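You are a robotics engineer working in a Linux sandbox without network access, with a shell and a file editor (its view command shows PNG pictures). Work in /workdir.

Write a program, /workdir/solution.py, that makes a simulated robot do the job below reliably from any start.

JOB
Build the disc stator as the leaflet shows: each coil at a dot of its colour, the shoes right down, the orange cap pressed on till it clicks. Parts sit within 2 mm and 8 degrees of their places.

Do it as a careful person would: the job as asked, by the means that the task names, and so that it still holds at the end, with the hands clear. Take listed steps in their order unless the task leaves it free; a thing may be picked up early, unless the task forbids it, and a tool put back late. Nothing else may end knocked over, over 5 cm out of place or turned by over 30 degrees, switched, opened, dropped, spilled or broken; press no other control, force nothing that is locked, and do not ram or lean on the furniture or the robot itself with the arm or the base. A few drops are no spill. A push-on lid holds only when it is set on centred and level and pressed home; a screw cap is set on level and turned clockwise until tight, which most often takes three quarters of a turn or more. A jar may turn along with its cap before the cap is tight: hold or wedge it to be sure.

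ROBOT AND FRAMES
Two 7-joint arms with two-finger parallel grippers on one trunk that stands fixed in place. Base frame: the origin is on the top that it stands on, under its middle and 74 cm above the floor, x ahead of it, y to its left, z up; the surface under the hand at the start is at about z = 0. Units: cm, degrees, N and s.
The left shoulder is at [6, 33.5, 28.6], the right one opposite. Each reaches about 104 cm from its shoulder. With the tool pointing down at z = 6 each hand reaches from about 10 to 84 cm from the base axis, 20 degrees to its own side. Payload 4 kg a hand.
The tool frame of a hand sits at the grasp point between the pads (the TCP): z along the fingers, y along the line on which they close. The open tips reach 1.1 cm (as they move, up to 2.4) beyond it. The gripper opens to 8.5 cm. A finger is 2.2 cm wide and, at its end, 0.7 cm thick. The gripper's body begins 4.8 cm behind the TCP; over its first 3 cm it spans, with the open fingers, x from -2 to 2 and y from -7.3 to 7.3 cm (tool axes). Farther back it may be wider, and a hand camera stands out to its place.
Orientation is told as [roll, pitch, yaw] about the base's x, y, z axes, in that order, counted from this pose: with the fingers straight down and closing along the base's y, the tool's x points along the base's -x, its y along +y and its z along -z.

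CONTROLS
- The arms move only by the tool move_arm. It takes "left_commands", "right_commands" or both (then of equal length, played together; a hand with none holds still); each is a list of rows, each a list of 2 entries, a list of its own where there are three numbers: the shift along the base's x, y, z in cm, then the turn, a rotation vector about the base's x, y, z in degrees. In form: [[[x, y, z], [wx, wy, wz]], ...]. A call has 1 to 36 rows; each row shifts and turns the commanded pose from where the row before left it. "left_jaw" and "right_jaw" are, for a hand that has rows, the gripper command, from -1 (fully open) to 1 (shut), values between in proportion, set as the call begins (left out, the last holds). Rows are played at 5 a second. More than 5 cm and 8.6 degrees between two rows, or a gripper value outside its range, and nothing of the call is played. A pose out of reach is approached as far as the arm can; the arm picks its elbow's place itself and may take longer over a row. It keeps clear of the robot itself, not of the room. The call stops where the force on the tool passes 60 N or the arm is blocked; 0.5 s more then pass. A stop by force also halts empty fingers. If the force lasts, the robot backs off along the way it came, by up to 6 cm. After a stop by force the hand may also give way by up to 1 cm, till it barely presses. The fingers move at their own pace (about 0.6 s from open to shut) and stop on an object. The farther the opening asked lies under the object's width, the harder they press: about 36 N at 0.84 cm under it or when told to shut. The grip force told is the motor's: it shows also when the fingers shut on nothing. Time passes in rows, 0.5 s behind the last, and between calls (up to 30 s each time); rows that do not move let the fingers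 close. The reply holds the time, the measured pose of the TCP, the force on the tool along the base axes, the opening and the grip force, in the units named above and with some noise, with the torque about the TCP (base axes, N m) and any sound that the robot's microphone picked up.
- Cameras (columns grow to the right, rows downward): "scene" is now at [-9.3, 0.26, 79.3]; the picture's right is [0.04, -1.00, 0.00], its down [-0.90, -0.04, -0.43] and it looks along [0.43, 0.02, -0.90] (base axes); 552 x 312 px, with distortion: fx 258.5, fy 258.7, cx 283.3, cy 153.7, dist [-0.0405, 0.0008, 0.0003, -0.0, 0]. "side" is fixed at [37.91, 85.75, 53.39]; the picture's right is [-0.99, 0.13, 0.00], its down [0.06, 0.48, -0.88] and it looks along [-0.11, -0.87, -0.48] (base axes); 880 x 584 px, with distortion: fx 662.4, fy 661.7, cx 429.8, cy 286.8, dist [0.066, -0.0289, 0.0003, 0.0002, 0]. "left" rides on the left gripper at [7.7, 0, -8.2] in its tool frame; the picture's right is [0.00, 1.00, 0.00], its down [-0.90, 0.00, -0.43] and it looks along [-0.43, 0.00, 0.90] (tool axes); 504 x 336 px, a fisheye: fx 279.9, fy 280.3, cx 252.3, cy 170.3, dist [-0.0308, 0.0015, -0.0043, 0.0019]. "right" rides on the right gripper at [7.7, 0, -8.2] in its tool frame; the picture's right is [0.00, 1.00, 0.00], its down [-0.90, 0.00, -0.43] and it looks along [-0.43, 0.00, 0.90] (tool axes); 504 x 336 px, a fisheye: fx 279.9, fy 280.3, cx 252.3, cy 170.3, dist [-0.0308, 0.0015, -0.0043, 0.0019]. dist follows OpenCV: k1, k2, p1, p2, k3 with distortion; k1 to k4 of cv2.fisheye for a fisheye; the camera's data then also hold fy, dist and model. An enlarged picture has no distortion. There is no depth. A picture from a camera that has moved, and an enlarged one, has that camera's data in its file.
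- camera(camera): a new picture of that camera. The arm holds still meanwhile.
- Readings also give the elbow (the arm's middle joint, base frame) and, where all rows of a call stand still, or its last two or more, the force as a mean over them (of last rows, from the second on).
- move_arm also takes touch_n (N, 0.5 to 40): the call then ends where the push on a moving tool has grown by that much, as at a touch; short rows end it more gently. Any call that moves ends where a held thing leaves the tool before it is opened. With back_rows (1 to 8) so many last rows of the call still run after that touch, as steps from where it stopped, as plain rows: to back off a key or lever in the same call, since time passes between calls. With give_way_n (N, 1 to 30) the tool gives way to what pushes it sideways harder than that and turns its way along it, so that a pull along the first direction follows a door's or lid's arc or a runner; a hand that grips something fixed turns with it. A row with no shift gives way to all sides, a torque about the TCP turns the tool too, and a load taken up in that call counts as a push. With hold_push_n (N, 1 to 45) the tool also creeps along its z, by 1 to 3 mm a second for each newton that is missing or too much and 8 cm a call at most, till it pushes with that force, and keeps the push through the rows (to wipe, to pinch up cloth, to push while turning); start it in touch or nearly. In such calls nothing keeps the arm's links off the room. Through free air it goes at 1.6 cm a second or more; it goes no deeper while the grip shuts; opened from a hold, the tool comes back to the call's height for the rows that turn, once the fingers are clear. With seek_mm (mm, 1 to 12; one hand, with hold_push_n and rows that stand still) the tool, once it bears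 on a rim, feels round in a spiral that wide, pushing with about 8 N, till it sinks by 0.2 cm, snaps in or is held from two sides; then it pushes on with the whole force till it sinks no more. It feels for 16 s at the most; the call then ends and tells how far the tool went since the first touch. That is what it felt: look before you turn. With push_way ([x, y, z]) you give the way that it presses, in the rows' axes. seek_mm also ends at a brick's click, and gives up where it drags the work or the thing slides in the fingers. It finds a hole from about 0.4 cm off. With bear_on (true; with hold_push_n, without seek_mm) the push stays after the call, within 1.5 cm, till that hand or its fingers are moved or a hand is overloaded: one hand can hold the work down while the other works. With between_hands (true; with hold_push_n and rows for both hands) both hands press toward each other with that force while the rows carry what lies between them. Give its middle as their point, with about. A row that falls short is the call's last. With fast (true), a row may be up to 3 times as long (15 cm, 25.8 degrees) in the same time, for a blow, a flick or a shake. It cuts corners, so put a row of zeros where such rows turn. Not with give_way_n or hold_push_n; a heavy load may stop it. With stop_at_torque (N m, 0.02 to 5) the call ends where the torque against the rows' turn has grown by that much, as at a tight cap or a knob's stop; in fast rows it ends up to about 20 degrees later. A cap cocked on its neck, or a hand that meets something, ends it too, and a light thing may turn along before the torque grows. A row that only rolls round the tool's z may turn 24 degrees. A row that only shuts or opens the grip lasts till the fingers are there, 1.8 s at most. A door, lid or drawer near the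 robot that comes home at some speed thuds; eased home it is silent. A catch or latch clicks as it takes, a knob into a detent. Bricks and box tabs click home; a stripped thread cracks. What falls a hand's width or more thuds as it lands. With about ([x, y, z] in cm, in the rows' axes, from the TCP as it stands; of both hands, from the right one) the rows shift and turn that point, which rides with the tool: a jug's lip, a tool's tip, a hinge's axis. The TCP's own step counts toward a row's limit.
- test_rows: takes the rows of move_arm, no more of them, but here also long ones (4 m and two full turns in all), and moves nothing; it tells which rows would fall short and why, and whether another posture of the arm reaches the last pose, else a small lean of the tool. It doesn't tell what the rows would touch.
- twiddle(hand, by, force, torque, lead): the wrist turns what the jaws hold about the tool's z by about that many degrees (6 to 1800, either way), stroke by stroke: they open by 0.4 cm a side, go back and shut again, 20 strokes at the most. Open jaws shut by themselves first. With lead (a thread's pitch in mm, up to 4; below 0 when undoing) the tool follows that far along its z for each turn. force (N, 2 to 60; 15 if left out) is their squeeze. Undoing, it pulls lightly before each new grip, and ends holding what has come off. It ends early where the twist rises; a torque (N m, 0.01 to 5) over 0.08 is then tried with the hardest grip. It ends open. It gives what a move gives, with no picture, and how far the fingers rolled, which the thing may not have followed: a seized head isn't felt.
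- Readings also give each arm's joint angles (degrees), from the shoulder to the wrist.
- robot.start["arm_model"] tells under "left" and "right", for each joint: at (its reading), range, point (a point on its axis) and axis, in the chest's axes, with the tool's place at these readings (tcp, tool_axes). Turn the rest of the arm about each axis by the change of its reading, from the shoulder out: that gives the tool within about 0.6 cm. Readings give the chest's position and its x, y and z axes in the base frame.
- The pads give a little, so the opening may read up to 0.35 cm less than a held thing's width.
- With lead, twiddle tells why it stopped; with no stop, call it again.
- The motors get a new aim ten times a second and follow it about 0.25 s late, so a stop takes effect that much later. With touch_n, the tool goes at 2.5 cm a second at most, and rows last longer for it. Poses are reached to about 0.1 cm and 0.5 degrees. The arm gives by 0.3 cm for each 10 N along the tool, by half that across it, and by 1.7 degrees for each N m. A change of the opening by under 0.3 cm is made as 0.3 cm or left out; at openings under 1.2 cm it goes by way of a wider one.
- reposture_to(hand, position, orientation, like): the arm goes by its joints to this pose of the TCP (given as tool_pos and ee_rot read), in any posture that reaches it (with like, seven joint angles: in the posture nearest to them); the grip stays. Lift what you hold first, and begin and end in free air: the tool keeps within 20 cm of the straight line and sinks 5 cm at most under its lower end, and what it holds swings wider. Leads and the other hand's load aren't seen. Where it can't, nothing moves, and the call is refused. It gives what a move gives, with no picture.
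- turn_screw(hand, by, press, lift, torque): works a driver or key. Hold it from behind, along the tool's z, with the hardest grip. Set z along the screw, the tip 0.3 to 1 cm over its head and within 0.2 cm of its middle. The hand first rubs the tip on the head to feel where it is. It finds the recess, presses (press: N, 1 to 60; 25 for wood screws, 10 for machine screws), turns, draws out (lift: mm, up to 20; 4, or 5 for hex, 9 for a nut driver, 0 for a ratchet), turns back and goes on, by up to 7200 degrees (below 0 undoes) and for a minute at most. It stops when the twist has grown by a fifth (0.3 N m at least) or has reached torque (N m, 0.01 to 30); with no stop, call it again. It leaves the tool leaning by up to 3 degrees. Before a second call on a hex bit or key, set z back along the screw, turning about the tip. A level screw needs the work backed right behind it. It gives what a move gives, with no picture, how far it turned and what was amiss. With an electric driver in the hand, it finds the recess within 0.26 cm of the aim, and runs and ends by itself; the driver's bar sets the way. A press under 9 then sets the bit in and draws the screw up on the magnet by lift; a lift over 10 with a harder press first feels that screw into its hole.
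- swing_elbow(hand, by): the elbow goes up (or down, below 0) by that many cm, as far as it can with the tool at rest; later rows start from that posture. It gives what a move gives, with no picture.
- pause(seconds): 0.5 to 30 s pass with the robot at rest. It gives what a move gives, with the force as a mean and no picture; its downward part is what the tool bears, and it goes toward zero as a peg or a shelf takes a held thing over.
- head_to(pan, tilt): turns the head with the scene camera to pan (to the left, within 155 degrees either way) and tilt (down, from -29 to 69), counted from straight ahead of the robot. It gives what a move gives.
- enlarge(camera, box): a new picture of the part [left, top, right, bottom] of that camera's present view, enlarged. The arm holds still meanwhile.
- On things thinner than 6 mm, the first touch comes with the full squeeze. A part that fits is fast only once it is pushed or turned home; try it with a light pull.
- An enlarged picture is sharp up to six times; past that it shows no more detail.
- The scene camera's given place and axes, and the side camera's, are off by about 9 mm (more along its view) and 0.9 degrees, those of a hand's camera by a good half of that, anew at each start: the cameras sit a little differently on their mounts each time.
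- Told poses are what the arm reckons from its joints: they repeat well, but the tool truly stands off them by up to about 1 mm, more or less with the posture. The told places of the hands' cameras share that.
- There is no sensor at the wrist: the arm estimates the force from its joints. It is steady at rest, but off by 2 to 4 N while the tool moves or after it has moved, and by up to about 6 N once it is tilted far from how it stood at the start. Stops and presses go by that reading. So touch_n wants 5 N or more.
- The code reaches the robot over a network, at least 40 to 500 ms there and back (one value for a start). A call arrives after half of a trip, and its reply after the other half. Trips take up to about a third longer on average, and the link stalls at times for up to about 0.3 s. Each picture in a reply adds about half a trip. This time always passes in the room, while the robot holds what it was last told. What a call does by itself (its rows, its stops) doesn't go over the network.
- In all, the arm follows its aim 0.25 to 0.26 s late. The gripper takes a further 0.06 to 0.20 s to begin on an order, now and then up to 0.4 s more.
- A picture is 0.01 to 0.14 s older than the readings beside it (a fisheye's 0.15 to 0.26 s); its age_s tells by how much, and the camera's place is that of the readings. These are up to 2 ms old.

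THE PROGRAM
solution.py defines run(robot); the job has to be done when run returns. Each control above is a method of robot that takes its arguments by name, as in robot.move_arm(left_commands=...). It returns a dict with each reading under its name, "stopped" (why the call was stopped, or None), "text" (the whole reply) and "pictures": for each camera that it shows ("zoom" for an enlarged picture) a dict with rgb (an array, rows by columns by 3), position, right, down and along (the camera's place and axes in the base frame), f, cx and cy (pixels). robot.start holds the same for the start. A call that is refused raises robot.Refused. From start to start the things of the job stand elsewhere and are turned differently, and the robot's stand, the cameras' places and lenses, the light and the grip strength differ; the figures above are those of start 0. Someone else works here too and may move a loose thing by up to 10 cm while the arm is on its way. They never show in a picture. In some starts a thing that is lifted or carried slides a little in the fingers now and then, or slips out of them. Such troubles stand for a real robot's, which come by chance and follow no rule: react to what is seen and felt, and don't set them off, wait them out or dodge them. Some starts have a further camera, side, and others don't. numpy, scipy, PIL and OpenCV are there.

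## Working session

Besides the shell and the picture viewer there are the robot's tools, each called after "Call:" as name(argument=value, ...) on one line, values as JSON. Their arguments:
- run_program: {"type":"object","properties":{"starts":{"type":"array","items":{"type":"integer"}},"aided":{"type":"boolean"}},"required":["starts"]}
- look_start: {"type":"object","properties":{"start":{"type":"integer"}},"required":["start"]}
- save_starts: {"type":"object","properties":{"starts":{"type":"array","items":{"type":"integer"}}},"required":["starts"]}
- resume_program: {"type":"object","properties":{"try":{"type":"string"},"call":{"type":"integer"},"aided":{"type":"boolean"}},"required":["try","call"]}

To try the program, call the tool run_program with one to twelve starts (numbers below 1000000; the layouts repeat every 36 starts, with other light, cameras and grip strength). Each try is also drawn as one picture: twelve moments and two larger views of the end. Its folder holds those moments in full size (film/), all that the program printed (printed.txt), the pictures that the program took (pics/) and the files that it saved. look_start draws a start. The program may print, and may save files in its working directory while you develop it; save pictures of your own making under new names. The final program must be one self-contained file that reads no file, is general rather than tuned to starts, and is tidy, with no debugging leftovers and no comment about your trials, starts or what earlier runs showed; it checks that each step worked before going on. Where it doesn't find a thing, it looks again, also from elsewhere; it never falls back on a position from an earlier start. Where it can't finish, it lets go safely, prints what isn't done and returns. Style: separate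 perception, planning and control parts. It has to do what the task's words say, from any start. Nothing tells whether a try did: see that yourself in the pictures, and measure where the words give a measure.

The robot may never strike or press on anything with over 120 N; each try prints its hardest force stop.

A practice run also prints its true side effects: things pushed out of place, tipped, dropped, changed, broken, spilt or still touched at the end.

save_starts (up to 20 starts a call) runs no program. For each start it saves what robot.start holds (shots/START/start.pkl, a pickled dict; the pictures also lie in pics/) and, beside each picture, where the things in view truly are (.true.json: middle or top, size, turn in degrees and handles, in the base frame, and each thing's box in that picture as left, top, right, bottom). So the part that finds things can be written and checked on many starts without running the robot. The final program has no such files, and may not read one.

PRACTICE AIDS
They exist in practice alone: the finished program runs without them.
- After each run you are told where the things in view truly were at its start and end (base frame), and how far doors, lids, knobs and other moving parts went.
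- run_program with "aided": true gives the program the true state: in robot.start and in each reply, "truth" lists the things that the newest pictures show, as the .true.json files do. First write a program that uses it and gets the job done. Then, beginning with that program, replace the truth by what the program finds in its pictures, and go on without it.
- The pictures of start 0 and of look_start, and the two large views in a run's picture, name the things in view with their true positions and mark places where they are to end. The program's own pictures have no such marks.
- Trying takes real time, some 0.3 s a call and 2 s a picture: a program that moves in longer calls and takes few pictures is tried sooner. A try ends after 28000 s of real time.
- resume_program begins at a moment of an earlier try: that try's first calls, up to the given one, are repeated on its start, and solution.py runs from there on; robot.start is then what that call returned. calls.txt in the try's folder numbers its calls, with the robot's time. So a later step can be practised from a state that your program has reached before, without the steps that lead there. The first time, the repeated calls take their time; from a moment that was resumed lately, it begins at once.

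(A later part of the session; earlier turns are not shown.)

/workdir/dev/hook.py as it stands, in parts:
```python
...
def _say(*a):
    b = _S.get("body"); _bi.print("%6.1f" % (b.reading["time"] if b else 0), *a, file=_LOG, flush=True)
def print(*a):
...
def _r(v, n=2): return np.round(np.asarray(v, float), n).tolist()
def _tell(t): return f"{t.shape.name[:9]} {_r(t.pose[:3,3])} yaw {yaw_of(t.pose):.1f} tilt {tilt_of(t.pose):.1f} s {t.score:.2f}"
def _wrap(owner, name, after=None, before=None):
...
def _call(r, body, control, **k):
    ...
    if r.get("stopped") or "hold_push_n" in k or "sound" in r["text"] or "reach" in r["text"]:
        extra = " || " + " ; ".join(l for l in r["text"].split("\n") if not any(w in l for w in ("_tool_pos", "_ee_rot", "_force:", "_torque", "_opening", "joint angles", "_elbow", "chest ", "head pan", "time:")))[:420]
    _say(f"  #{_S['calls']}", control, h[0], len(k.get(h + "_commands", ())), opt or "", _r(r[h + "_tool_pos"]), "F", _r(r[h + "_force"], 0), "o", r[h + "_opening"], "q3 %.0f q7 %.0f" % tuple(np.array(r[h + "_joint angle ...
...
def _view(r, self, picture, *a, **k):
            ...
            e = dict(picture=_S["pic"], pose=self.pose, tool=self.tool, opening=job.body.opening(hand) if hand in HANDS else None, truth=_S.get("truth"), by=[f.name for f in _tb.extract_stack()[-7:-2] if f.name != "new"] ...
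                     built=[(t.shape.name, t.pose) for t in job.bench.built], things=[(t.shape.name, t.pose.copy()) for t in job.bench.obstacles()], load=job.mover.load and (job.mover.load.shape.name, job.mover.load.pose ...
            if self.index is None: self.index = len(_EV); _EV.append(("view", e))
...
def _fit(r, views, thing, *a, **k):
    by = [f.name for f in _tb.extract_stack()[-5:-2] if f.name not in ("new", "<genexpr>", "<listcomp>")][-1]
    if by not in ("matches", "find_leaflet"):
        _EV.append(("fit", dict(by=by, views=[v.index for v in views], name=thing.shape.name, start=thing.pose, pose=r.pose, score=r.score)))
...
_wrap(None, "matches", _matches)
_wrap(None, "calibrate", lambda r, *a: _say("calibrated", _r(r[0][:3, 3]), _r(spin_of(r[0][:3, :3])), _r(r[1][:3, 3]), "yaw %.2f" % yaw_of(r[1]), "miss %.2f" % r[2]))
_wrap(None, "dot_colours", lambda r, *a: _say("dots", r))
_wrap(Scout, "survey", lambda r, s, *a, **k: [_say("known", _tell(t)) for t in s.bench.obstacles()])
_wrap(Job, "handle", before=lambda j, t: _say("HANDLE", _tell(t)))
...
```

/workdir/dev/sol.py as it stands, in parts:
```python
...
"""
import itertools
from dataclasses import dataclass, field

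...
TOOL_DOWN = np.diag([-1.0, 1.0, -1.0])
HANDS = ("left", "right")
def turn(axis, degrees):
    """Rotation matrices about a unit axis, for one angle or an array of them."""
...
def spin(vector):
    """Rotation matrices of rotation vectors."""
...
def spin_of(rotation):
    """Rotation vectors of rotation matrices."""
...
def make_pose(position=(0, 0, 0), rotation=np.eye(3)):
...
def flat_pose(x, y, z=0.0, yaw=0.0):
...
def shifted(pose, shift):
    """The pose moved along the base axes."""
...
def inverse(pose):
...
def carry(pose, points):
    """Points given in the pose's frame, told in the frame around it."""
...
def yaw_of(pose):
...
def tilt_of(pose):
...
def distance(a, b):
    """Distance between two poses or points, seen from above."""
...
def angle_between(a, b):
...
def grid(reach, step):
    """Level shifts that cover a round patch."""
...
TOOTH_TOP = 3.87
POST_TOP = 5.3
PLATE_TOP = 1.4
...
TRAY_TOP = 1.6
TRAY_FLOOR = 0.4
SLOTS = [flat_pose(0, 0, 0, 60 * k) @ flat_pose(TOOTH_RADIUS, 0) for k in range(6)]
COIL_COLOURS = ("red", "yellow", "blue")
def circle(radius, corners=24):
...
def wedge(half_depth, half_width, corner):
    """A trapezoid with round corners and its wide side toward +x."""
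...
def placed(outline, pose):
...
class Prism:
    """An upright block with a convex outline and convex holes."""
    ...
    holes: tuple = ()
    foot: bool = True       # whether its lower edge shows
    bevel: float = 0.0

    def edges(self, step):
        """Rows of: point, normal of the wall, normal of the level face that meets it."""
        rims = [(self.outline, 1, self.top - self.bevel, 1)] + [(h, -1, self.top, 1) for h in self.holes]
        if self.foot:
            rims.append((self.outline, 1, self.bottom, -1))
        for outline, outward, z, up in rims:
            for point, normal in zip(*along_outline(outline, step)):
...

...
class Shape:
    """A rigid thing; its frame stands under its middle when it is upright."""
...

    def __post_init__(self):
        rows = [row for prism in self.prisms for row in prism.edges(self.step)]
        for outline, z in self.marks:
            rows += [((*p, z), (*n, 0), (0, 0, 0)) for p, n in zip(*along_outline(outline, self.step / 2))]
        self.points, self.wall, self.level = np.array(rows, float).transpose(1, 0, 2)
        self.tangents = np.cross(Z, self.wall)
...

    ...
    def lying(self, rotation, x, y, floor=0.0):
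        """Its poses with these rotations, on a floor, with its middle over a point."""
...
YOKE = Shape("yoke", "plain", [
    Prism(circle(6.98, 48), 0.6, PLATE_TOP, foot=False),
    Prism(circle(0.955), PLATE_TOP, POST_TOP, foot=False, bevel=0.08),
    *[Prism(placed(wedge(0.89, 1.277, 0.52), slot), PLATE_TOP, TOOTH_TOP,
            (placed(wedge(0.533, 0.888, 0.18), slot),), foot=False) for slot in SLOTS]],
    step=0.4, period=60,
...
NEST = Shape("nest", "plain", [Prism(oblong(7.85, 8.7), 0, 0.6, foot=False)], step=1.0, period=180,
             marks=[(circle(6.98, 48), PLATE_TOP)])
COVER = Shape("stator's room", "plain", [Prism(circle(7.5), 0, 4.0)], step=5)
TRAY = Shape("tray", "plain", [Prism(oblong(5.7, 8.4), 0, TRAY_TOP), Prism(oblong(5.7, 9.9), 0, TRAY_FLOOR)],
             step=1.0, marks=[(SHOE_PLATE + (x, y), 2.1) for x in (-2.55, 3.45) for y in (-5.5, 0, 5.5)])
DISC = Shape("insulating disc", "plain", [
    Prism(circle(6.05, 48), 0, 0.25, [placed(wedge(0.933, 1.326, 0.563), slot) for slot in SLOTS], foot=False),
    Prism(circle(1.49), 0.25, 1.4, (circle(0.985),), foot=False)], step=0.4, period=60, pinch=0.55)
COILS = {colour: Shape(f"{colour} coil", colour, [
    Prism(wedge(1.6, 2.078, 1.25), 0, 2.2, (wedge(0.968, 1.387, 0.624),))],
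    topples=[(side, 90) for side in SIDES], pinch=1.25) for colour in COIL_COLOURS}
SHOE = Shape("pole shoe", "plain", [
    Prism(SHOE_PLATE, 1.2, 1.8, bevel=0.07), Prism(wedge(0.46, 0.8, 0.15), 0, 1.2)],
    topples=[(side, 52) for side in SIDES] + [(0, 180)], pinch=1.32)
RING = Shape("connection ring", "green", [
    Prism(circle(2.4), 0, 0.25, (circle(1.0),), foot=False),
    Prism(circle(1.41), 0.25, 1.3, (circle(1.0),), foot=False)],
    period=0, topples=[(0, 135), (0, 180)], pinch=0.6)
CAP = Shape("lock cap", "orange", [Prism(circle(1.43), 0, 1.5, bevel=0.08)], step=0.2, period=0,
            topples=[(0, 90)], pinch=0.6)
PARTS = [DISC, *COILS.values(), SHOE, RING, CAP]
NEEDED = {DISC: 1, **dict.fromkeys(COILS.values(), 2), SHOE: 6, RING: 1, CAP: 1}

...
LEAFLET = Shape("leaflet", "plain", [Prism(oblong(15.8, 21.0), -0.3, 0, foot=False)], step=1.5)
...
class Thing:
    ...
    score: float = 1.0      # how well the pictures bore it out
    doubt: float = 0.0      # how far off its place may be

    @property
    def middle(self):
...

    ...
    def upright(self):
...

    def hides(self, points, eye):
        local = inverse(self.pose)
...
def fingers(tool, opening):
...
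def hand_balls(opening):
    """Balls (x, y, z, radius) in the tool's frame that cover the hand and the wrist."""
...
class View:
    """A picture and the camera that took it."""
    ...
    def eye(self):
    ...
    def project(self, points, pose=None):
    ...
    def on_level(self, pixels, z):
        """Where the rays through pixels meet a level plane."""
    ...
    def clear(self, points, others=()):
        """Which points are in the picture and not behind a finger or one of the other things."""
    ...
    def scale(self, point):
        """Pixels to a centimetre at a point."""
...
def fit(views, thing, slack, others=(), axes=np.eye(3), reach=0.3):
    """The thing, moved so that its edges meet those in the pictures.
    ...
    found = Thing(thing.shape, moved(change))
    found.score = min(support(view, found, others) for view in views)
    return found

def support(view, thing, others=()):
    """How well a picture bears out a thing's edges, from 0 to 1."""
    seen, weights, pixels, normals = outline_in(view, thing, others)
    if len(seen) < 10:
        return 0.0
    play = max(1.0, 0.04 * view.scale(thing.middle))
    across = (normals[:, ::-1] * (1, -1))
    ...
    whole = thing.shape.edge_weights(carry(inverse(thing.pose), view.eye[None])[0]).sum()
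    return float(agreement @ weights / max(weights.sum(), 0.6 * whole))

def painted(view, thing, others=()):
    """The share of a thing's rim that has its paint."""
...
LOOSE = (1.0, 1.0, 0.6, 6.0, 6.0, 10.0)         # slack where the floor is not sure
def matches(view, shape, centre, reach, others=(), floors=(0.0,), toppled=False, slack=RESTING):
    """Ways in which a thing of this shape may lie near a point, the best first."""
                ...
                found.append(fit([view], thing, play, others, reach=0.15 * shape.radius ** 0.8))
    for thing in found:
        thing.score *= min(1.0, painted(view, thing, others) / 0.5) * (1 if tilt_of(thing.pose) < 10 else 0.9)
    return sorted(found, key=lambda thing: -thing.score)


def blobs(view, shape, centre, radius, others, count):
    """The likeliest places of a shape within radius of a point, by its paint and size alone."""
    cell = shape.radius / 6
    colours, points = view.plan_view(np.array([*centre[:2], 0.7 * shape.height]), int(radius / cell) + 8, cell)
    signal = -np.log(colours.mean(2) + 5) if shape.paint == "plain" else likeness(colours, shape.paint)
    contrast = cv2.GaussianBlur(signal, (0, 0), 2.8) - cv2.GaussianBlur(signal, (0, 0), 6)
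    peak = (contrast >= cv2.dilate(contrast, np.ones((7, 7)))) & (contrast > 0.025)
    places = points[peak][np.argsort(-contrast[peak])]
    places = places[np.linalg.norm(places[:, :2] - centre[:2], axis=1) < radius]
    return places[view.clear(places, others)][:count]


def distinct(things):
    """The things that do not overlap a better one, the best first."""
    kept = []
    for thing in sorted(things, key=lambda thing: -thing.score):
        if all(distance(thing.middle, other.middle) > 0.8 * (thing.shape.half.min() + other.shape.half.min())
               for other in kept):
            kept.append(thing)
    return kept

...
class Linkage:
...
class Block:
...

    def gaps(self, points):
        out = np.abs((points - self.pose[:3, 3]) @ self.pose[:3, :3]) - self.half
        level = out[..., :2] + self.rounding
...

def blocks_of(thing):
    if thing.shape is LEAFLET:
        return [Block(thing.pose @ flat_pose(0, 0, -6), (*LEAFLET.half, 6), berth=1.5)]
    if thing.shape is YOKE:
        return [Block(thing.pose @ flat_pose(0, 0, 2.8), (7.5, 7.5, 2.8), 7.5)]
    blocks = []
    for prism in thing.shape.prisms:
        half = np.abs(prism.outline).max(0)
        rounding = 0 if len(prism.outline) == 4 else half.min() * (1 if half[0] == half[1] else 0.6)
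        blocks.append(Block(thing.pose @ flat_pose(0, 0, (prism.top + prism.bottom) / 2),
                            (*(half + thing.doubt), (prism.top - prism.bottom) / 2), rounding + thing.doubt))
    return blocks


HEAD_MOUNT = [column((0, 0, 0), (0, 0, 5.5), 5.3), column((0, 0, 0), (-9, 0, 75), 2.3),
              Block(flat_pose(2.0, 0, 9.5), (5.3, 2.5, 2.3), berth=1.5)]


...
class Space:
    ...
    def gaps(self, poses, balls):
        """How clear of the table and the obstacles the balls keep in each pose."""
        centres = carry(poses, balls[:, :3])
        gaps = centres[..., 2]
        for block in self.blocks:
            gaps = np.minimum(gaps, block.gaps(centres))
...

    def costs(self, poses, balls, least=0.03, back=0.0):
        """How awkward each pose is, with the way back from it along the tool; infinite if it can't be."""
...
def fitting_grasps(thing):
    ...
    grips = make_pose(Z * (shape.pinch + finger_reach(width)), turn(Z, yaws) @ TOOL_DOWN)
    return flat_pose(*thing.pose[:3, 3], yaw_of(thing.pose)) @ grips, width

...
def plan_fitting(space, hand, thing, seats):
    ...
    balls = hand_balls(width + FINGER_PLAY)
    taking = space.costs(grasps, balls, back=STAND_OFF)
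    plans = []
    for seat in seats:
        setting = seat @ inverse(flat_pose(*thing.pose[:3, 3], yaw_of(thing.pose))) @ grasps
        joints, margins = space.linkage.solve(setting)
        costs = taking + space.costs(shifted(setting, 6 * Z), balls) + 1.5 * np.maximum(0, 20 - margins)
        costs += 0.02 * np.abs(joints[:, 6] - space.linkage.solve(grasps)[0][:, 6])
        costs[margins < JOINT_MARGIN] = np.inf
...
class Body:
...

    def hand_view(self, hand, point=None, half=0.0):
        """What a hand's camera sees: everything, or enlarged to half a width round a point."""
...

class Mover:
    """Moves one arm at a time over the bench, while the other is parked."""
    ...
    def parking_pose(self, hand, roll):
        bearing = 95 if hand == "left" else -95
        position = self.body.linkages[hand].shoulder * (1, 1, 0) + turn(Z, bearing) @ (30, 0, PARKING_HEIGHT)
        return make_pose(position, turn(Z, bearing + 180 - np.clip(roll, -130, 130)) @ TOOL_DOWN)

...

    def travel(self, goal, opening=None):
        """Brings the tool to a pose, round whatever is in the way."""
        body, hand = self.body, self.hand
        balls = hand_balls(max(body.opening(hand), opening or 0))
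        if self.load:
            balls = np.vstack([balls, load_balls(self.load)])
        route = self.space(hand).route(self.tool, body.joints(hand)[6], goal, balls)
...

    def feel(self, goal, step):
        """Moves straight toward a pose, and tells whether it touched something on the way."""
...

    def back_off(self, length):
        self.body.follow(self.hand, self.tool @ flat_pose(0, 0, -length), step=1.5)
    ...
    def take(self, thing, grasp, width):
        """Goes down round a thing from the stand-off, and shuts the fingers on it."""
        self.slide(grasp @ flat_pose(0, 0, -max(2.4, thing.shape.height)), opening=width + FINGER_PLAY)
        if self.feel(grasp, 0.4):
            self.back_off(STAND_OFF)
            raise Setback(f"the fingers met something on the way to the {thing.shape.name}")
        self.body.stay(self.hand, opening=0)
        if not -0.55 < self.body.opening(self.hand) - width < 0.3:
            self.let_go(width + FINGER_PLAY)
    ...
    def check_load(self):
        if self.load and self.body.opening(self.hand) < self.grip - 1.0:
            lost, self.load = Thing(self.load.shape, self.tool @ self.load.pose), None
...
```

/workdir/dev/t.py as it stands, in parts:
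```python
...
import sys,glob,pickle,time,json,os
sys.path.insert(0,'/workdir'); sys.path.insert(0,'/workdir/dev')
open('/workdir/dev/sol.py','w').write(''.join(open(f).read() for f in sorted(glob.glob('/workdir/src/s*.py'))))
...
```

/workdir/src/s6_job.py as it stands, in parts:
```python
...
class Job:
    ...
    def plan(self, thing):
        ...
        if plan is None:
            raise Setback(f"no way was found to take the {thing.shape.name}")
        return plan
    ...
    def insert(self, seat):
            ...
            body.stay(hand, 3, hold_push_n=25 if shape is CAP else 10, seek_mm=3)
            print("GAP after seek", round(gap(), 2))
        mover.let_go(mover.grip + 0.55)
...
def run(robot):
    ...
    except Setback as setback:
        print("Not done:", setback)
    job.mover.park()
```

```bash
cd /workdir; python3 - <<'E'
def sub(p,a,b,n=1):
    s=open(p).read(); assert a in s,(p,a[:60]); open(p,'w').write(s.replace(a,b) if n==0 else s.replace(a,b,n))
def between(p,a,b,new):
    s=open(p).read(); i=s.index(a); j=s.index(b,i) if b else len(s); open(p,'w').write(s[:i]+new+s[j:])
open('dev/ed.py','w').write('''def sub(p,a,b,n=1):
    import glob; p=glob.glob('/workdir/src/'+p+'*')[0] if '/' not in p else p
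    s=open(p).read(); assert a in s,(p,a[:60]); open(p,'w').write(s.replace(a,b) if n==0 else s.replace(a,b,n))
def between(p,a,b,new):
    import glob; p=glob.glob('/workdir/src/'+p+'*')[0] if '/' not in p else p
    s=open(p).read(); i=s.index(a); j=s.index(b,i+1) if b else len(s); open(p,'w').write(s[:i]+new+s[j:])
''')
import sys; sys.path.insert(0,'dev')
from ed import *
sub('s1','''    foot: bool = True       # whether its lower edge shows
''','''    foot: bool = True       # whether its lower edges show
    head: bool = True       # whether its upper edges show
''')
between('s1','        rims = [(self.outline','        for outline, outward','''        rims = []
        for shows, z, up in ((self.head, self.top, 1), (self.foot, self.bottom, -1)):
            if shows:
                rims.append((self.outline, 1, z - self.bevel * (up > 0), up))
                rims += [(hole, -1, z, up) for hole in self.holes]
''')
sub('s1','Prism(wedge(0.46, 0.8, 0.15), 0, 1.2)]','Prism(wedge(0.46, 0.8, 0.15), 0, 1.2, head=False)]')
between('s1','CAP = Shape','PARTS =','''CAP = Shape("lock cap", "orange", [
    Prism(circle(1.43), 0, 1.2, (circle(0.97),), head=False), Prism(circle(1.43), 1.2, 1.5, foot=False, bevel=0.08)],
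    step=0.2, period=0, topples=[(0, 90), (0, 180)], pinch=0.6)
''')
sub('s1','''    doubt: float = 0.0      # how far off its place may be
''','''    doubt: float = 0.0      # how far off its place may be
    evidence: float = 0.0   # the score, weighed by how much of it showed
''')
sub('s1','''    def hides(self''','''    def levelled(self, floors):
        """Its pose, set level on the nearest floor if it stands upright."""
        if not self.upright:
            return self.pose
        low = self.middle[2] - self.shape.height / 2
        floor = min(floors, key=lambda z: abs(z - low))
        return flat_pose(*self.middle[:2], floor if abs(floor - low) < 0.35 else low, yaw_of(self.pose))

    def hides(self''')
sub('s2','''    found.score = min(support(view, found, others) for view in views)
''','''    scores, amounts = np.transpose([support(view, found, others) for view in views])
    found.score, found.evidence = scores.min(), scores @ np.sqrt(amounts)
''')
sub('s2','''edges, from 0 to 1."""''','''edges, from 0 to 1, and how much of them it shows."""''')
sub('s2','''        return 0.0
    play''','''        return 0.0, 0.0
    play''')
sub('s2','return float(agreement @ weights / max(weights.sum(), 0.6 * whole))','return agreement @ weights / max(weights.sum(), 0.6 * whole), weights.sum()')
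between('s3','    for thing in found:\n        thing.score *=','def blobs','''    for thing in found:
        paint = min(1.0, painted(view, thing, others) / 0.5)
        thing.score, thing.evidence = thing.score * paint, thing.evidence * paint
    return sorted(found, key=credit, reverse=True)


def credit(thing):
    return thing.evidence * (1.0 if thing.upright else 0.9)


def refit(view, thing, slack, others, axes):
    """A held thing's pose, also where it has slid or turned in the fingers."""
    slips = [(x, z, tilt) for x in (0, -0.4, 0.4) for z in (0, 0.4, 0.8, -0.4) for tilt in (0, -9, 9)]
    best = None
    for x, z, tilt in sorted(slips, key=lambda slip: abs(slip[0]) + abs(slip[1]) + abs(slip[2]) / 20):
        slip = make_pose(thing.middle + axes @ (x, 0, z), spin(tilt * axes[:, 1]))
        found = fit([view], Thing(thing.shape, slip @ shifted(thing.pose, -thing.middle)), slack, others, axes, 0.35)
        if best is None or found.score > best.score + 0.04:
            best = found
        if best.score > 0.62:
            break
    return best


''')
between('s4','def blocks_of','HEAD_MOUNT','''def blocks_of(thing):
    if thing.shape is LEAFLET:
        return [Block(thing.pose @ flat_pose(0, 0, -6), (*LEAFLET.half, 6), berth=1.5)]
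    blocks = []
    for prism in thing.shape.prisms:
        centre = prism.outline.mean(0)
        frame = flat_pose(0, 0, 0, np.degrees(np.arctan2(*centre[::-1])) if np.linalg.norm(centre) > 2 else 0)
        outline = placed(prism.outline, inverse(frame))
        half = np.ptp(outline, axis=0) / 2
        rounding = 0 if len(outline) == 4 else half.min() * (1 if np.isclose(*half) else 0.6)
        middle = flat_pose(*(outline.min(0) + half), (prism.top + prism.bottom) / 2)
        blocks.append(Block(thing.pose @ frame @ middle, (*(half + thing.doubt), (prism.top - prism.bottom) / 2),
                            rounding + thing.doubt))
    return blocks


''')
between('s4','        gaps = centres[..., 2]\n','    def costs','''        gaps = centres[..., 2] - balls[:, 3]
        for block in self.blocks:
            near = np.linalg.norm(centres - block.pose[:3, 3], axis=-1) - balls[:, 3] < block.size + 4
            if near.any():
                gaps[near] = np.minimum(gaps[near], block.gaps(centres[near]) - balls[np.nonzero(near)[1], 3])
        return np.minimum(gaps.min(-1), 4)

''')
sub('s4','''    def gaps(self, points):
''','''    def __post_init__(self):
        self.size = np.linalg.norm(self.half) + self.berth

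    def gaps(self, points):
''')
sub('s4','"""How clear of the table and the obstacles the balls keep in each pose."""','"""How clear of the table and the obstacles the balls keep in each pose, up to 4 cm."""')
sub('s4','''    return flat_pose(*thing.pose[:3, 3], yaw_of(thing.pose)) @ grips, width''','''    return thing.pose @ grips, width''')
sub('s4','seat @ inverse(flat_pose(*thing.pose[:3, 3], yaw_of(thing.pose))) @ grasps','seat @ inverse(thing.pose) @ grasps')
sub('s4','''    taking = space.costs(grasps, balls, back=STAND_OFF)
    plans = []
    for seat in seats:''','''    taking = space.costs(grasps, balls, back=STAND_OFF)
    rolls = space.linkage.solve(grasps)[0][:, 6]
    plans = []
    for seat in seats if np.isfinite(taking).any() else ():''')
sub('s4','costs += 0.02 * np.abs(joints[:, 6] - space.linkage.solve(grasps)[0][:, 6])','costs += 0.02 * np.abs(joints[:, 6] - rolls)')
between('s5','    def hand_view','class Mover','''    def hand_view(self, hand, points=None, margin=0.0):
        """What a hand's camera sees, enlarged to the given points and a margin round them."""
        tool, box = self.tool(hand), None
        correction = tool @ self.mounts.get(hand, np.eye(4)) @ inverse(tool)
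        if points is not None:
            first_tool, first_picture = self.hand_pictures[hand]
            whole = View(first_picture, correction @ tool @ inverse(first_tool))
            pixels = whole.project(points)
            half = max(45, np.ptp(pixels, axis=0).max() / 2 + margin * whole.scale(points.mean(0)))
            half = np.minimum(half, whole.size / 2)
            centre = np.clip((pixels.min(0) + pixels.max(0)) / 2, half, whole.size - half)
            box = [*(centre - half), *(centre + half)]
        return View(self.picture(hand, box), correction, tool, fingers(tool, self.opening(hand)))


''')
sub('s5','''        position = self.body.linkages[hand].shoulder * (1, 1, 0) + turn(Z, bearing) @ (30, 0, PARKING_HEIGHT)
        return make_pose(position, turn(Z, bearing + 180 - np.clip(roll, -130, 130)) @ TOOL_DOWN)''','''        linkage = self.body.linkages[hand]
        position = linkage.shoulder * (1, 1, 0) + turn(Z, bearing) @ (30, 0, PARKING_HEIGHT)
        yaw = bearing + 180 - linkage.signs[6] * np.clip(roll, -140, 140)
        return make_pose(position, turn(Z, yaw) @ TOOL_DOWN)''')
between('s5','    def feel(','    def back_off','''    def feel(self, *legs):
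        """Moves through legs of (pose, step), and tells whether it touched something on the way."""
        starts = [self.tool] + [pose for pose, _ in legs]
        rows = np.concatenate([rows_along(start, pose[None], step) for start, (pose, step) in zip(starts, legs)])
        touched = self.body.play(self.hand, rows, touch_n=TOUCH)
        self.check_load()
        return touched is not None

''')
between('s5','        self.slide(grasp @ flat_pose','            self.back_off(STAND_OFF)','''        if self.feel((grasp @ flat_pose(0, 0, -2.6), 0.45), (grasp, 0.45)):
''')
sub('s5','''        self.body.stay(self.hand, opening=0)
''','''        self.body.stay(self.hand, opening=max(0, width - 1.5))
''')
sub('s5','self.body.opening(self.hand) < self.grip - 1.0','self.body.opening(self.hand) < self.grip - 0.9')
sub('s5','''    def travel(self, goal, opening=None):
        """Brings the tool to a pose, round whatever is in the way."""
        body, hand = self.body, self.hand
''','''    def travel(self, goal, opening=None):
        """Brings the tool to a pose, round whatever is in the way."""
        body, hand = self.body, self.hand
        if opening is not None and abs(opening - body.opening(hand)) < 0.3:
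            opening = None
''')
E
cat > src/s6_bench.py <<'E'
# =============================================================================
# What is known of the bench
# =============================================================================

WORK_RADIUS = 58.0
SEAT_HEIGHTS = {DISC: PLATE_TOP, **dict.fromkeys(COILS.values(), 1.65), SHOE: TOOTH_TOP - 1.2, RING: 2.8, CAP: 4.1}


class Bench:
    def __init__(self):
        self.nest = self.yoke = self.leaflet = self.tray = None
        self.dots = None        # the colour at each tooth
        self.loose = []         # parts that lie about
        self.built = []         # parts in the stator, in the yoke's frame
        self.vacated = []       # places where parts have lain
        self.lost = []          # parts that were last seen or held here
        self.refuted = []       # sightings that a close look did not bear out

    def fixtures(self):
        return [thing for thing in (self.nest, self.yoke, self.leaflet, self.tray) if thing]

    def stator(self):
        return [Thing(part.shape, self.yoke.pose @ part.pose) for part in self.built]

    def obstacles(self):
        return self.fixtures() + self.stator() + self.loose

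    def missing(self, shape):
        return NEEDED[shape] - sum(part.shape is shape for part in self.built)

    def known(self, shapes):
        return [thing for thing in self.loose if thing.shape in shapes]

    def note(self, things, doubt):
        """Takes in sightings; each replaces what was thought to lie there."""
        for thing in distinct(things):
            if any(old.shape is thing.shape and distance(old.middle, thing.middle) < 1.5 for old in self.refuted):
                continue
            rivals = [old for old in self.loose if distance(old.middle, thing.middle) < 2.5]
            if all(old.shape is thing.shape and old.doubt >= doubt for old in rivals):
                self.loose = [old for old in self.loose if old not in rivals]
                pose = thing.levelled(self.floors(thing.shape, thing.middle))
                self.loose.append(Thing(thing.shape, pose, thing.score, doubt))

    def seats(self, shape):
        """The poses that are still open to a part, in the yoke's frame."""
        lift = flat_pose(0, 0, SEAT_HEIGHTS[shape])
        if shape.period < 360:
            return [lift @ flat_pose(0, 0, 0, 60 * k) for k in range(6)]
        taken = [part.pose for part in self.built if part.shape is shape]
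        return [lift @ slot for slot, colour in zip(SLOTS, self.dots) if shape in (SHOE, COILS[colour])
                and all(distance(slot, pose) > 1 for pose in taken)]

    def floors(self, shape, point):
        """The heights on which a part near a point may rest."""
        def outside(thing):
            return (np.abs(carry(inverse(thing.pose), point[None])[0, :2]) - thing.shape.half).max()

        if distance(point, self.yoke.pose) < 7.5:
            return PLATE_TOP, TOOTH_TOP, POST_TOP
        if outside(self.nest) < 1:
            return 0.0, NEST.height
        if self.tray and outside(self.tray) < -1.2:
            return (TRAY_FLOOR, TRAY_TOP) if shape is SHOE else (TRAY_TOP,)
        if self.tray and outside(self.tray) < 1:
            return 0.0, TRAY_FLOOR
        return (0.0,)

    def spots(self):
        """Places that are surely on the table, as they lie between the things on it."""
        places = [*self.vacated, *(thing.middle for thing in self.fixtures() + self.loose if thing.score > 0.6)]
        centre = self.yoke.pose[:3, 3]
        spots = {tuple(np.round((centre + share * (place - centre))[:2] / 2) * 2)
                 for place in places for share in (0.45, 0.6, 0.8, 1.0)}
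        return np.array([(*spot, 0.0) for spot in sorted(spots)])


E
cat > src/s7_scout.py <<'E'
# =============================================================================
# Looking
# =============================================================================

class Scout:
    """Takes pictures and keeps the bench up to date with them."""

    def __init__(self, body, bench, mover):
        self.body, self.bench, self.mover = body, bench, mover

    def use(self, hand):
        """Brings an arm out, with its camera calibrated."""
        self.mover.use(hand)
        if hand not in self.body.mounts:
            self.calibrate()

    def overview(self, pan, tilt):
        self.body.call("head_to", pan=float(pan), tilt=float(tilt))
        return self.body.picture("scene")

    def find_fixtures(self):
        """Finds the nest, the leaflet and the tray with the head's camera."""
        bench = self.bench
        for pan, tilt in ((0, 55), (40, 55), (-40, 55), (0, 40), (80, 60), (-80, 60)):
            view = View(self.overview(pan, tilt))
            centre = view.on_level(view.size * (0.5, 0.65), 0)
            nests = [nest for nest in sightings(view, NEST, centre, 50) if nest.score > 0.6]
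            if nests:
                break
        else:
            raise Setback("the nest with the yoke was not found")
        bench.nest = Thing(NEST, nests[0].levelled([0]))
        bench.yoke = Thing(YOKE, bench.nest.pose)
        bench.leaflet = find_leaflet(view, bench.nest)
        trays = sightings(view, TRAY, bench.nest.middle, 42, [bench.leaflet])
        bench.tray = next((Thing(TRAY, tray.levelled([0]), tray.score, 0.5) for tray in trays
                           if distance(tray.pose, bench.nest.pose) > 15), None)

    def survey(self, shapes, pan=0):
        """Looks over the bench for loose parts, in enlarged pictures of the head's camera."""
        bench, centre = self.bench, self.bench.nest.middle
        self.mover.park()
        picture = self.overview(0.5 * np.degrees(np.arctan2(centre[1], centre[0])) + pan, 55)
        nests = [nest for nest in matches(View(picture), NEST, centre, 5) if nest.score > 0.5]
        correction = make_pose((centre - nests[0].middle) * (1, 1, 0) if nests else (0, 0, 0))
        whole, cover = View(picture, correction), [bench.leaflet, Thing(COVER, bench.yoke.pose)]
        found = sightings(whole, DISC, centre, 45, cover) if DISC in shapes else []
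        places = centre + grid(WORK_RADIUS, 4)
        for box in tiles(whole.project(places[whole.clear(places, cover)]), whole.size):
            view = View(self.body.picture("scene", box), correction)
            corners = view.on_level(view.size * np.array([(0, 0), (0, 1), (1, 0), (1, 1)]), 0)
            middle = corners.mean(0)
            radius = min(40, np.linalg.norm(corners - middle, axis=1).max())
            for shape in shapes:
                if shape is not DISC:
                    found += sightings(view, shape, middle, radius, cover, 10 if shape is SHOE else 3,
                                       toppled=shape is SHOE or bool(bench.built))
        found = distinct([thing for thing in found
                          if thing.score > 0.35 and distance(thing.middle, centre) < WORK_RADIUS])
        bench.loose = [thing for thing in bench.loose if thing.shape not in shapes]
        for shape in shapes:
            for thing in found:
                if thing.shape is shape and len(bench.known([shape])) < bench.missing(shape):
                    bench.note([thing], 0.6)

    def viewpoint(self, hand, point, away, like=None, but=()):
        like = self.body.tool(hand) if like is None else like
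        return self.mover.space(hand, but).viewpoint(point, away, like, hand_balls(8.5))

    def look_at(self, point, away, like=None, opening=None, hands=HANDS):
        """Brings a hand's camera over a point, if it can with the arm that is out, or the first one named."""
        first = hands[0] if len(hands) == 1 else self.mover.hand
        for hand in sorted(hands, key=lambda hand: (hand != first, distance(self.body.linkages[hand].shoulder, point))):
            for length in (away, away + 8):
                pose = self.viewpoint(hand, point, length, like)
                if pose is not None:
                    if hand != self.mover.hand:
                        self.use(hand)
                    return self.mover.travel(pose, opening)
        raise Setback("a place is out of the hand cameras' reach")

    def scan(self, shapes, point, radius=14):
        """Looks for parts round a point with a hand's camera."""
        bench = self.bench
        self.look_at(point, 27, opening=8.5)
        view = self.body.hand_view(self.mover.hand, point[None], radius + 2)
        cover = [bench.leaflet, *bench.stator()]
        for shape in shapes:
            found = sightings(view, shape, point, radius, cover, 12 if shape is SHOE else 4, toppled=True)
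            bench.note([thing for thing in found if thing.score > 0.35], 0.3)

    def search(self, shapes):
        """Looks farther and farther afield till a part of one of these shapes is known."""
        bench = self.bench

        def round_about(centre, reach):
            places = centre + grid(reach, 17)
            places = places[np.argsort(np.linalg.norm(places - centre, axis=1))]
            return [lambda place=place: self.scan(shapes, place * (1, 1, 0)) for place in places]

        looks = [lambda thing=thing: self.scan(shapes, thing.middle * (1, 1, 0))
                 for thing in bench.lost if thing.shape in shapes]
        bench.lost = [thing for thing in bench.lost if thing.shape not in shapes]
        if SHOE in shapes and bench.tray:
            looks += round_about(bench.tray.middle, 26)
        looks += [lambda pan=pan: self.survey(shapes, pan) for pan in (0, 35, -35)]
        looks += round_about(bench.yoke.middle, 52)
        for look in looks:
            if bench.known(shapes):
                return
            with contextlib.suppress(Setback):
                look()
        if not bench.known(shapes):
            bench.refuted.clear()
            raise Setback(f"no {' or '.join(shape.name for shape in shapes)} was found")

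    def calibrate(self):
        """Measures the yoke from several sides, and with it how the hand's camera is mounted."""
        body, bench, hand = self.body, self.bench, self.mover.hand
        linkage, centre = body.linkages[hand], bench.yoke.middle
        out = centre - linkage.shoulder
        bearing = np.degrees(np.arctan2(out[1], out[0])) + 180
        way = -linkage.signs[6] * np.sign(body.joints(hand)[6])
        views, yokes = [], []
        for yaw, away, aside in ((130, 24, (0, 0)), (45, 17, (-4, 3)), (-45, 23, (-3, -4)), (-130, 16, (0, 0))):
            like = make_pose(rotation=turn(Z, bearing + way * yaw) @ TOOL_DOWN)
            self.look_at(centre - like[:3, :2] @ aside, away, like, 8.5, [hand])
            view = body.hand_view(hand, carry(bench.yoke.pose, YOKE.corners), 1 if views else 3)
            found = matches(view, YOKE, centre, 2 if views else 4, bench.stator(), slack=LOOSE)
            if found and found[0].score > 0.4:
                views.append(view)
                yokes.append(found[0])
                centre = found[0].middle
        if len(views) < 3:
            raise Setback("the yoke could not be measured")
        mount, pose, _ = calibrate(views, yokes, bench.stator())
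        body.mounts[hand] = mount
        if bench.dots is None:
            shift = (pose[:3, 3] - bench.nest.pose[:3, 3]) * (1, 1, 0)
            for thing in bench.obstacles():
                thing.pose = shifted(thing.pose, shift)
            bench.yoke.pose = pose
            for view in views:
                view.pose = view.tool @ mount @ inverse(view.tool) @ view.told
            bench.dots = dot_colours(views, bench.yoke)

    def inspect(self, thing, like=None, hands=HANDS):
        """Looks closely at a loose part and its neighbours: the view, and the ways in which it may lie."""
        bench, shape = self.bench, thing.shape
        self.look_at(thing.middle, 15 + 1.5 * shape.radius, like, hands=hands)
        view = self.body.hand_view(self.mover.hand, thing.middle[None], shape.radius + 6)
        found = matches(view, shape, thing.middle, 2.5, bench.stator(), bench.floors(shape, thing.middle), True)
        if not found or found[0].score < 0.4:
            bench.loose.remove(thing)
            bench.refuted.append(thing)
            bench.lost.append(thing)
            raise Setback(f"the {shape.name} is not where it was")
        thing.pose, thing.score, thing.doubt = found[0].levelled(bench.floors(shape, found[0].middle)), found[0].score, 0
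        for other in bench.loose:
            if other.doubt and distance(other.middle, thing.middle) < 7.5 and view.shows(other.middle, 30):
                seen = matches(view, other.shape, other.middle, 1.5, floors=bench.floors(other.shape, other.middle)[:1])
                if seen and seen[0].score > 0.5:
                    other.pose, other.doubt = seen[0].levelled(bench.floors(other.shape, other.middle)), 0.1
        tray = bench.tray
        if tray and tray.doubt and distance(tray.pose, thing.middle) < 15:
            seen = fit([view], tray, (0.5, 0.5, 0.05, 0.3, 0.3, 2), bench.loose, reach=1.0)
            tray.pose = seen.levelled([0])
        return view, [option for option in found[:4] if credit(option) > 0.6 * credit(found[0])]

    def confirm(self, thing, first, options):
        """Settles a part's pose with a second view."""
        view = self.body.hand_view(self.mover.hand, thing.middle[None], thing.shape.radius + 3)
        best = max((fit([first, view], option, LOOSE, self.bench.stator(), reach=0.4) for option in options), key=credit)
        if best.score < 0.3:
            raise Setback(f"the {thing.shape.name} does not lie as it seemed to")
        thing.pose, thing.score = best.levelled(self.bench.floors(thing.shape, best.middle)), best.score

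    def measure_load(self, points=np.zeros((0, 3))):
        """Measures how the held part sits in the fingers, in a picture that shows the points too."""
        mover, tool = self.mover, self.mover.tool
        part = Thing(mover.load.shape, tool @ mover.load.pose)
        view = self.body.hand_view(mover.hand, np.vstack([points, carry(part.pose, part.shape.corners)]), 0.8)
        part = refit(view, part, (0.3, 0.05, 0.15, 0.7, 3, 1.5), (), tool[:3, :3])
        if part.score > 0.3:
            mover.load = Thing(part.shape, inverse(tool) @ part.pose, part.score)
        return view, part

    def measure_yoke(self, view, others=()):
        """Brings the yoke's pose up to date, as it can turn and shift a little in its nest."""
        bench = self.bench
        yoke = fit([view], bench.yoke, (0.2, 0.2, 0.1, 0.15, 0.15, 1.5), [*others, *bench.stator()], reach=0.3)
        if yoke.score > 0.25:
            bench.yoke.pose = flat_pose(*yoke.pose[:3, 3], yaw_of(yoke.pose))

    def measure_hover(self, seat):
        """Measures the held part and the yoke under it in one picture."""
        yoke = self.bench.yoke
        rim = carry(yoke.pose, YOKE.corners)
        near = np.linalg.norm(rim - (yoke.pose @ seat)[:3, 3], axis=1) < 9
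        view, part = self.measure_load(rim[near & ((rim - yoke.middle) @ self.mover.tool[:3, 0] > -2)])
        self.measure_yoke(view, [part])

    def measure_seated(self, part):
        """How a part sits off its seat, which is given in the yoke's frame; None if it does not show there."""
        bench = self.bench
        view = self.body.hand_view(self.mover.hand, carry(bench.yoke.pose, YOKE.corners), 0.5)
        self.measure_yoke(view, [Thing(part.shape, bench.yoke.pose @ part.pose)])
        seat = Thing(part.shape, bench.yoke.pose @ part.pose)
        seen = fit([view], seat, (0.3, 0.3, 0.5, 2, 2, 3), [bench.yoke, *bench.stator()], reach=0.3)
        return inverse(seat.pose) @ seen.pose if seen.score > 0.25 else None


E
rm src/s6_job.py; cat > src/s8_job.py <<'E'
# =============================================================================
# The job
# =============================================================================

STEPS = [[DISC], list(COILS.values()), [SHOE], [RING], [CAP]]
PATIENCE = 14           # setbacks in a row after which a step is given up


class Planner:
    """Chooses what to take next, with which hand, and where to bring it."""

    def __init__(self, bench, mover):
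        self.bench, self.mover = bench, mover

    def price(self, plan):
        return plan.cost + 15 * (plan.hand != self.mover.hand)

    def fitting(self, thing, but):
        seats = [self.bench.yoke.pose @ seat for seat in self.bench.seats(thing.shape)]
        plans = [plan_fitting(self.mover.space(hand, but), hand, thing, seats) for hand in HANDS]
        return min(filter(None, plans), key=self.price, default=None)

    def free_spots(self, thing, count):
        """Roomy places within easy reach, and what each costs."""
        spots = self.bench.spots()
        room = thing.shape.half.max() + 3.5
        ball = np.array([(0, 0, room + 1.5, room)])
        rings = np.column_stack([circle(room, 12), np.full(12, 1.0), np.zeros(12)])
        gaps = self.mover.space("left", [thing]).gaps(make_pose(spots), np.vstack([ball, rings, rings * (0.5, 0.5, 1, 1)]))
        reach = np.array([np.linalg.norm((spots - arm.shoulder)[:, :2], axis=1)
                          for arm in self.mover.body.linkages.values()])
        costs = np.maximum(0, np.abs(reach - 45) - 15).sum(0) + 0.1 * np.linalg.norm(spots - thing.middle, axis=1)
        costs += 40 * np.maximum(0, 0.9 - gaps)
        order = np.argsort(costs)[:count]
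        return spots[order], costs[order]

    def shifting(self, thing):
        """A plan to stand a thing where it can be taken from above, or at least to lay it down less tilted."""
        shape = thing.shape
        spots, costs = self.free_spots(thing, 6)
        rests = shape.rests(True) if shape.period else np.concatenate(
            [shape.rests(True), turn(Z, np.arange(15, 360, 15))])
        tilts = np.degrees(np.arccos(np.clip(rests[:, 2, 2], -1, 1)))
        if shape is DISC:
            rests, tilts = turn(Z, np.arange(0, 360, 15)), np.zeros(24)
        for kind in (tilts < 1, (tilts > 1) & (tilts < tilt_of(thing.pose) - 25)):
            goals = np.concatenate([shape.lying(rests[kind], *spot[:2]) for spot in spots])
            goal_costs = np.repeat(costs, kind.sum())
            for _ in range(4 if kind.any() else 0):
                plans = [plan_shifting(self.mover.space(hand, [thing]), hand, thing, goals, goal_costs)
                         for hand in HANDS]
                plan = min(filter(None, plans), key=self.price, default=None)
                if plan is None:
                    break
                if tilt_of(plan.goal) > 1 or self.fitting(Thing(shape, plan.goal), [thing]):
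                    return plan
                goal_costs[np.linalg.norm(goals[:, :3, 3] - plan.goal[:3, 3], axis=1) < 1] = 1000
        return None

    def plan(self, thing):
        return self.fitting(thing, [thing]) or self.shifting(thing)

    def choose(self, things):
        """The part that is easiest to fit and surest to be there."""
        def trouble(thing):
            plan = self.fitting(thing, [thing])
            return (self.price(plan) if plan else 100) + 200 * max(0, 0.65 - thing.score) + 60 * thing.setbacks

        return min(things, key=trouble)


class Job:
    def __init__(self, robot):
        self.body, self.bench = Body(robot), Bench()
        self.mover = Mover(self.body, self.bench)
        self.scout = Scout(self.body, self.bench, self.mover)
        self.planner = Planner(self.bench, self.mover)

    def build(self):
        self.mover.unfold()
        self.scout.find_fixtures()
        self.scout.survey(PARTS)
        for shapes in STEPS:
            self.complete(shapes)

    def complete(self, shapes):
        """Fits all parts of one step of the leaflet."""
        bench, setbacks = self.bench, 0
        while wanted := [shape for shape in shapes if bench.missing(shape)]:
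            count = len(bench.built)
            try:
                self.scout.search(wanted)
                self.handle(self.planner.choose(bench.known(wanted)))
            except Setback as setback:
                print(f"Setback: {setback}.")
                self.recover(setback)
            setbacks = 0 if len(bench.built) > count else setbacks + 1
            if setbacks > PATIENCE:
                raise Setback("too many setbacks in a row")

    def recover(self, setback):
        if isinstance(setback, Dropped):
            self.bench.lost.append(setback.thing)
            self.mover.lift(4)
        if self.mover.load:
            raise setback

    def handle(self, thing):
        """Takes a part and fits it, or moves it to where it can be taken better."""
        mover, scout = self.mover, self.scout
        thing.setbacks += 1
        plan = self.planner.plan(thing)
        if plan:
            scout.use(plan.hand)
        view, options = scout.inspect(thing, plan and plan.grasp)
        for _ in range(3):
            plan, planned = self.planner.plan(thing), thing.pose
            if plan is None:
                raise Setback(f"no way was found to take the {thing.shape.name}")
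            scout.use(plan.hand)
            mover.travel(plan.grasp @ flat_pose(0, 0, -STAND_OFF), plan.width + FINGER_PLAY)
            scout.confirm(thing, view, options)
            grasp = thing.pose @ inverse(planned) @ plan.grasp
            if np.linalg.norm((grasp - plan.grasp)[:3, 3]) < 0.7 and angle_between(grasp, plan.grasp) < 9:
                break
        else:
            raise Setback(f"the {thing.shape.name} could not be measured")
        mover.take(thing, grasp, plan.width)
        self.bench.loose.remove(thing)
        self.bench.vacated.append(thing.middle)
        mover.lift(2.5)
        if plan.seats:
            self.fit_in(min(self.bench.seats(thing.shape), key=lambda seat: np.abs(
                self.bench.yoke.pose @ seat - plan.goal).sum()))
        else:
            self.set_down(plan.goal)

    def set_down(self, goal):
        mover = self.mover
        shape = mover.load.shape
        mover.travel(shifted(goal, 2.5 * Z) @ inverse(mover.load.pose))
        self.scout.measure_load()
        tool = goal @ inverse(mover.load.pose)
        mover.feel((shifted(tool, 0.8 * Z), 0.45), (shifted(tool, -0.4 * Z), 0.12))
        thing = Thing(shape, goal, doubt=0.2)
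        mover.let_go(mover.grip + FINGER_PLAY)
        mover.back_off(STAND_OFF)
        self.bench.loose.append(thing)

    def fit_in(self, seat):
        body, bench, mover, hand = self.body, self.bench, self.mover, self.mover.hand
        shape = mover.load.shape
        entry = (TOOTH_TOP if shape.period == 360 else POST_TOP) - seat[2, 3]

        def tool_at(height):
            return shifted(bench.yoke.pose @ seat, height * Z) @ inverse(mover.load.pose)

        def gap():
            return (mover.tool @ mover.load.pose)[2, 3] - (bench.yoke.pose @ seat)[2, 3]

        mover.travel(tool_at(entry + 1.5))
        self.scout.measure_hover(seat)
        mover.slide(tool_at(entry + 0.5))
        self.scout.measure_hover(seat)
        rest = 0.6 if shape is RING else -0.3
        touched = mover.feel((tool_at(entry + 0.3), 0.1), (tool_at(entry - 0.3), 0.1),
                             (tool_at(max(rest, 0.3) + 0.05), 0.3), (tool_at(rest), 0.12))
        print("GAP", shape.name, touched, round(gap(), 2), "entry", round(entry, 2))
        if touched and gap() > entry - 0.4:
            body.stay(hand, 3, hold_push_n=10, seek_mm=2)
            print("GAP after seek", round(gap(), 2))
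        if shape in (SHOE, CAP):
            for force in (12, 25, 40) if shape is CAP else (12, 25):
                body.stay(hand, 5, hold_push_n=force)
                print("GAP after push", force, round(gap(), 2))
        mover.let_go(mover.grip + 0.55)
        mover.lift(4.5)
        part = Thing(shape, seat)
        offset = self.scout.measure_seated(part)
        print("GAP seated", None if offset is None else (offset[:3, 3].round(2), spin_of(offset[:3, :3]).round(1)))
        bench.built.append(part)


def run(robot):
    job = Job(robot)
    try:
        job.build()
    except Setback as setback:
        print("Not done:", setback)
    job.mover.park()
E
python3 - <<'E'
import sys; sys.path.insert(0,'/workdir/dev')
from ed import *
sub('s0','import itertools\nfrom dataclasses import dataclass, field','import contextlib\nimport itertools\nfrom dataclasses import dataclass')
sub('s1','''    evidence: float = 0.0   # the score, weighed by how much of it showed
''','''    evidence: float = 0.0   # the score, weighed by how much of it showed
    setbacks: int = 0       # how often the hand has come for it
''')
h='/workdir/dev/hook.py'
sub(h,'''    b = _S.get("body"); _bi.print("%6.1f" % (b.reading["time"] if b else 0), *a''','''    b = _S.get("body"); _bi.print("%6.1f %4.0f" % (b.reading["time"] if b else 0, _tm.time() - _S.setdefault("t0", _tm.time())), *a''')
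sub(h,'"chest ", "head pan", "time:")','"chest ", "head pan", "time:", "joints allow", "mean force")')
sub(h,'''[:420]''','''.replace("the force on the tool changed by as much as was asked; the commanded pose now lies on the row's line, as far along as the tool", "TOUCH")[:420]''')
sub(h,'not in ("matches", "find_leaflet")','not in ("matches", "find_leaflet", "refit")')
sub(h,'_wrap(None, "calibrate"','''def _refit(r, view, thing, *a):
    _EV.append(("fit", dict(by="refit", views=[view.index], name=thing.shape.name, start=thing.pose, pose=r.pose, score=r.score)))
    ax = view.tool[:3, :3]
    _say("refit", view.index, _tell(r), "slid", _r((r.middle - thing.middle) @ ax), _r(spin_of(r.pose[:3, :3] @ thing.pose[:3, :3].T) @ ax, 1))
_wrap(None, "refit", _refit)
_wrap(Planner, "plan", lambda r, p, t: _say("plan", r and (r.hand, "seat" if r.seats else "SHIFT", _r(r.goal[:3, 3], 1), "lean %.0f" % (180 - tilt_of(r.grasp)), "w %.2f cost %.0f" % (r.width, r.cost))))
_wrap(Scout, "scan", lambda r, s, sh, p, *a: _say("scan", _r(p, 0), [_tell(t) for t in s.bench.known(sh)]))
_wrap(None, "calibrate"''')
sub(h,'for t in s.bench.obstacles()])','for t in s.bench.fixtures() + s.bench.loose])')
sub(h,'for t in job.bench.obstacles()]','for t in job.bench.fixtures() + job.bench.loose]')
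E
cat > /tmp/p1.py <<'E'
# offline planner check on truth layouts
import sys; sys.path.insert(0,'/workdir/dev')
from t import *
def world(i):
    st=start(i); job=Job(type('R',(),dict(start=st))); b=job.bench
    n,lf,tr=pickle.load(open(f'/tmp/fix{i}.pkl','rb')); T=things(i)
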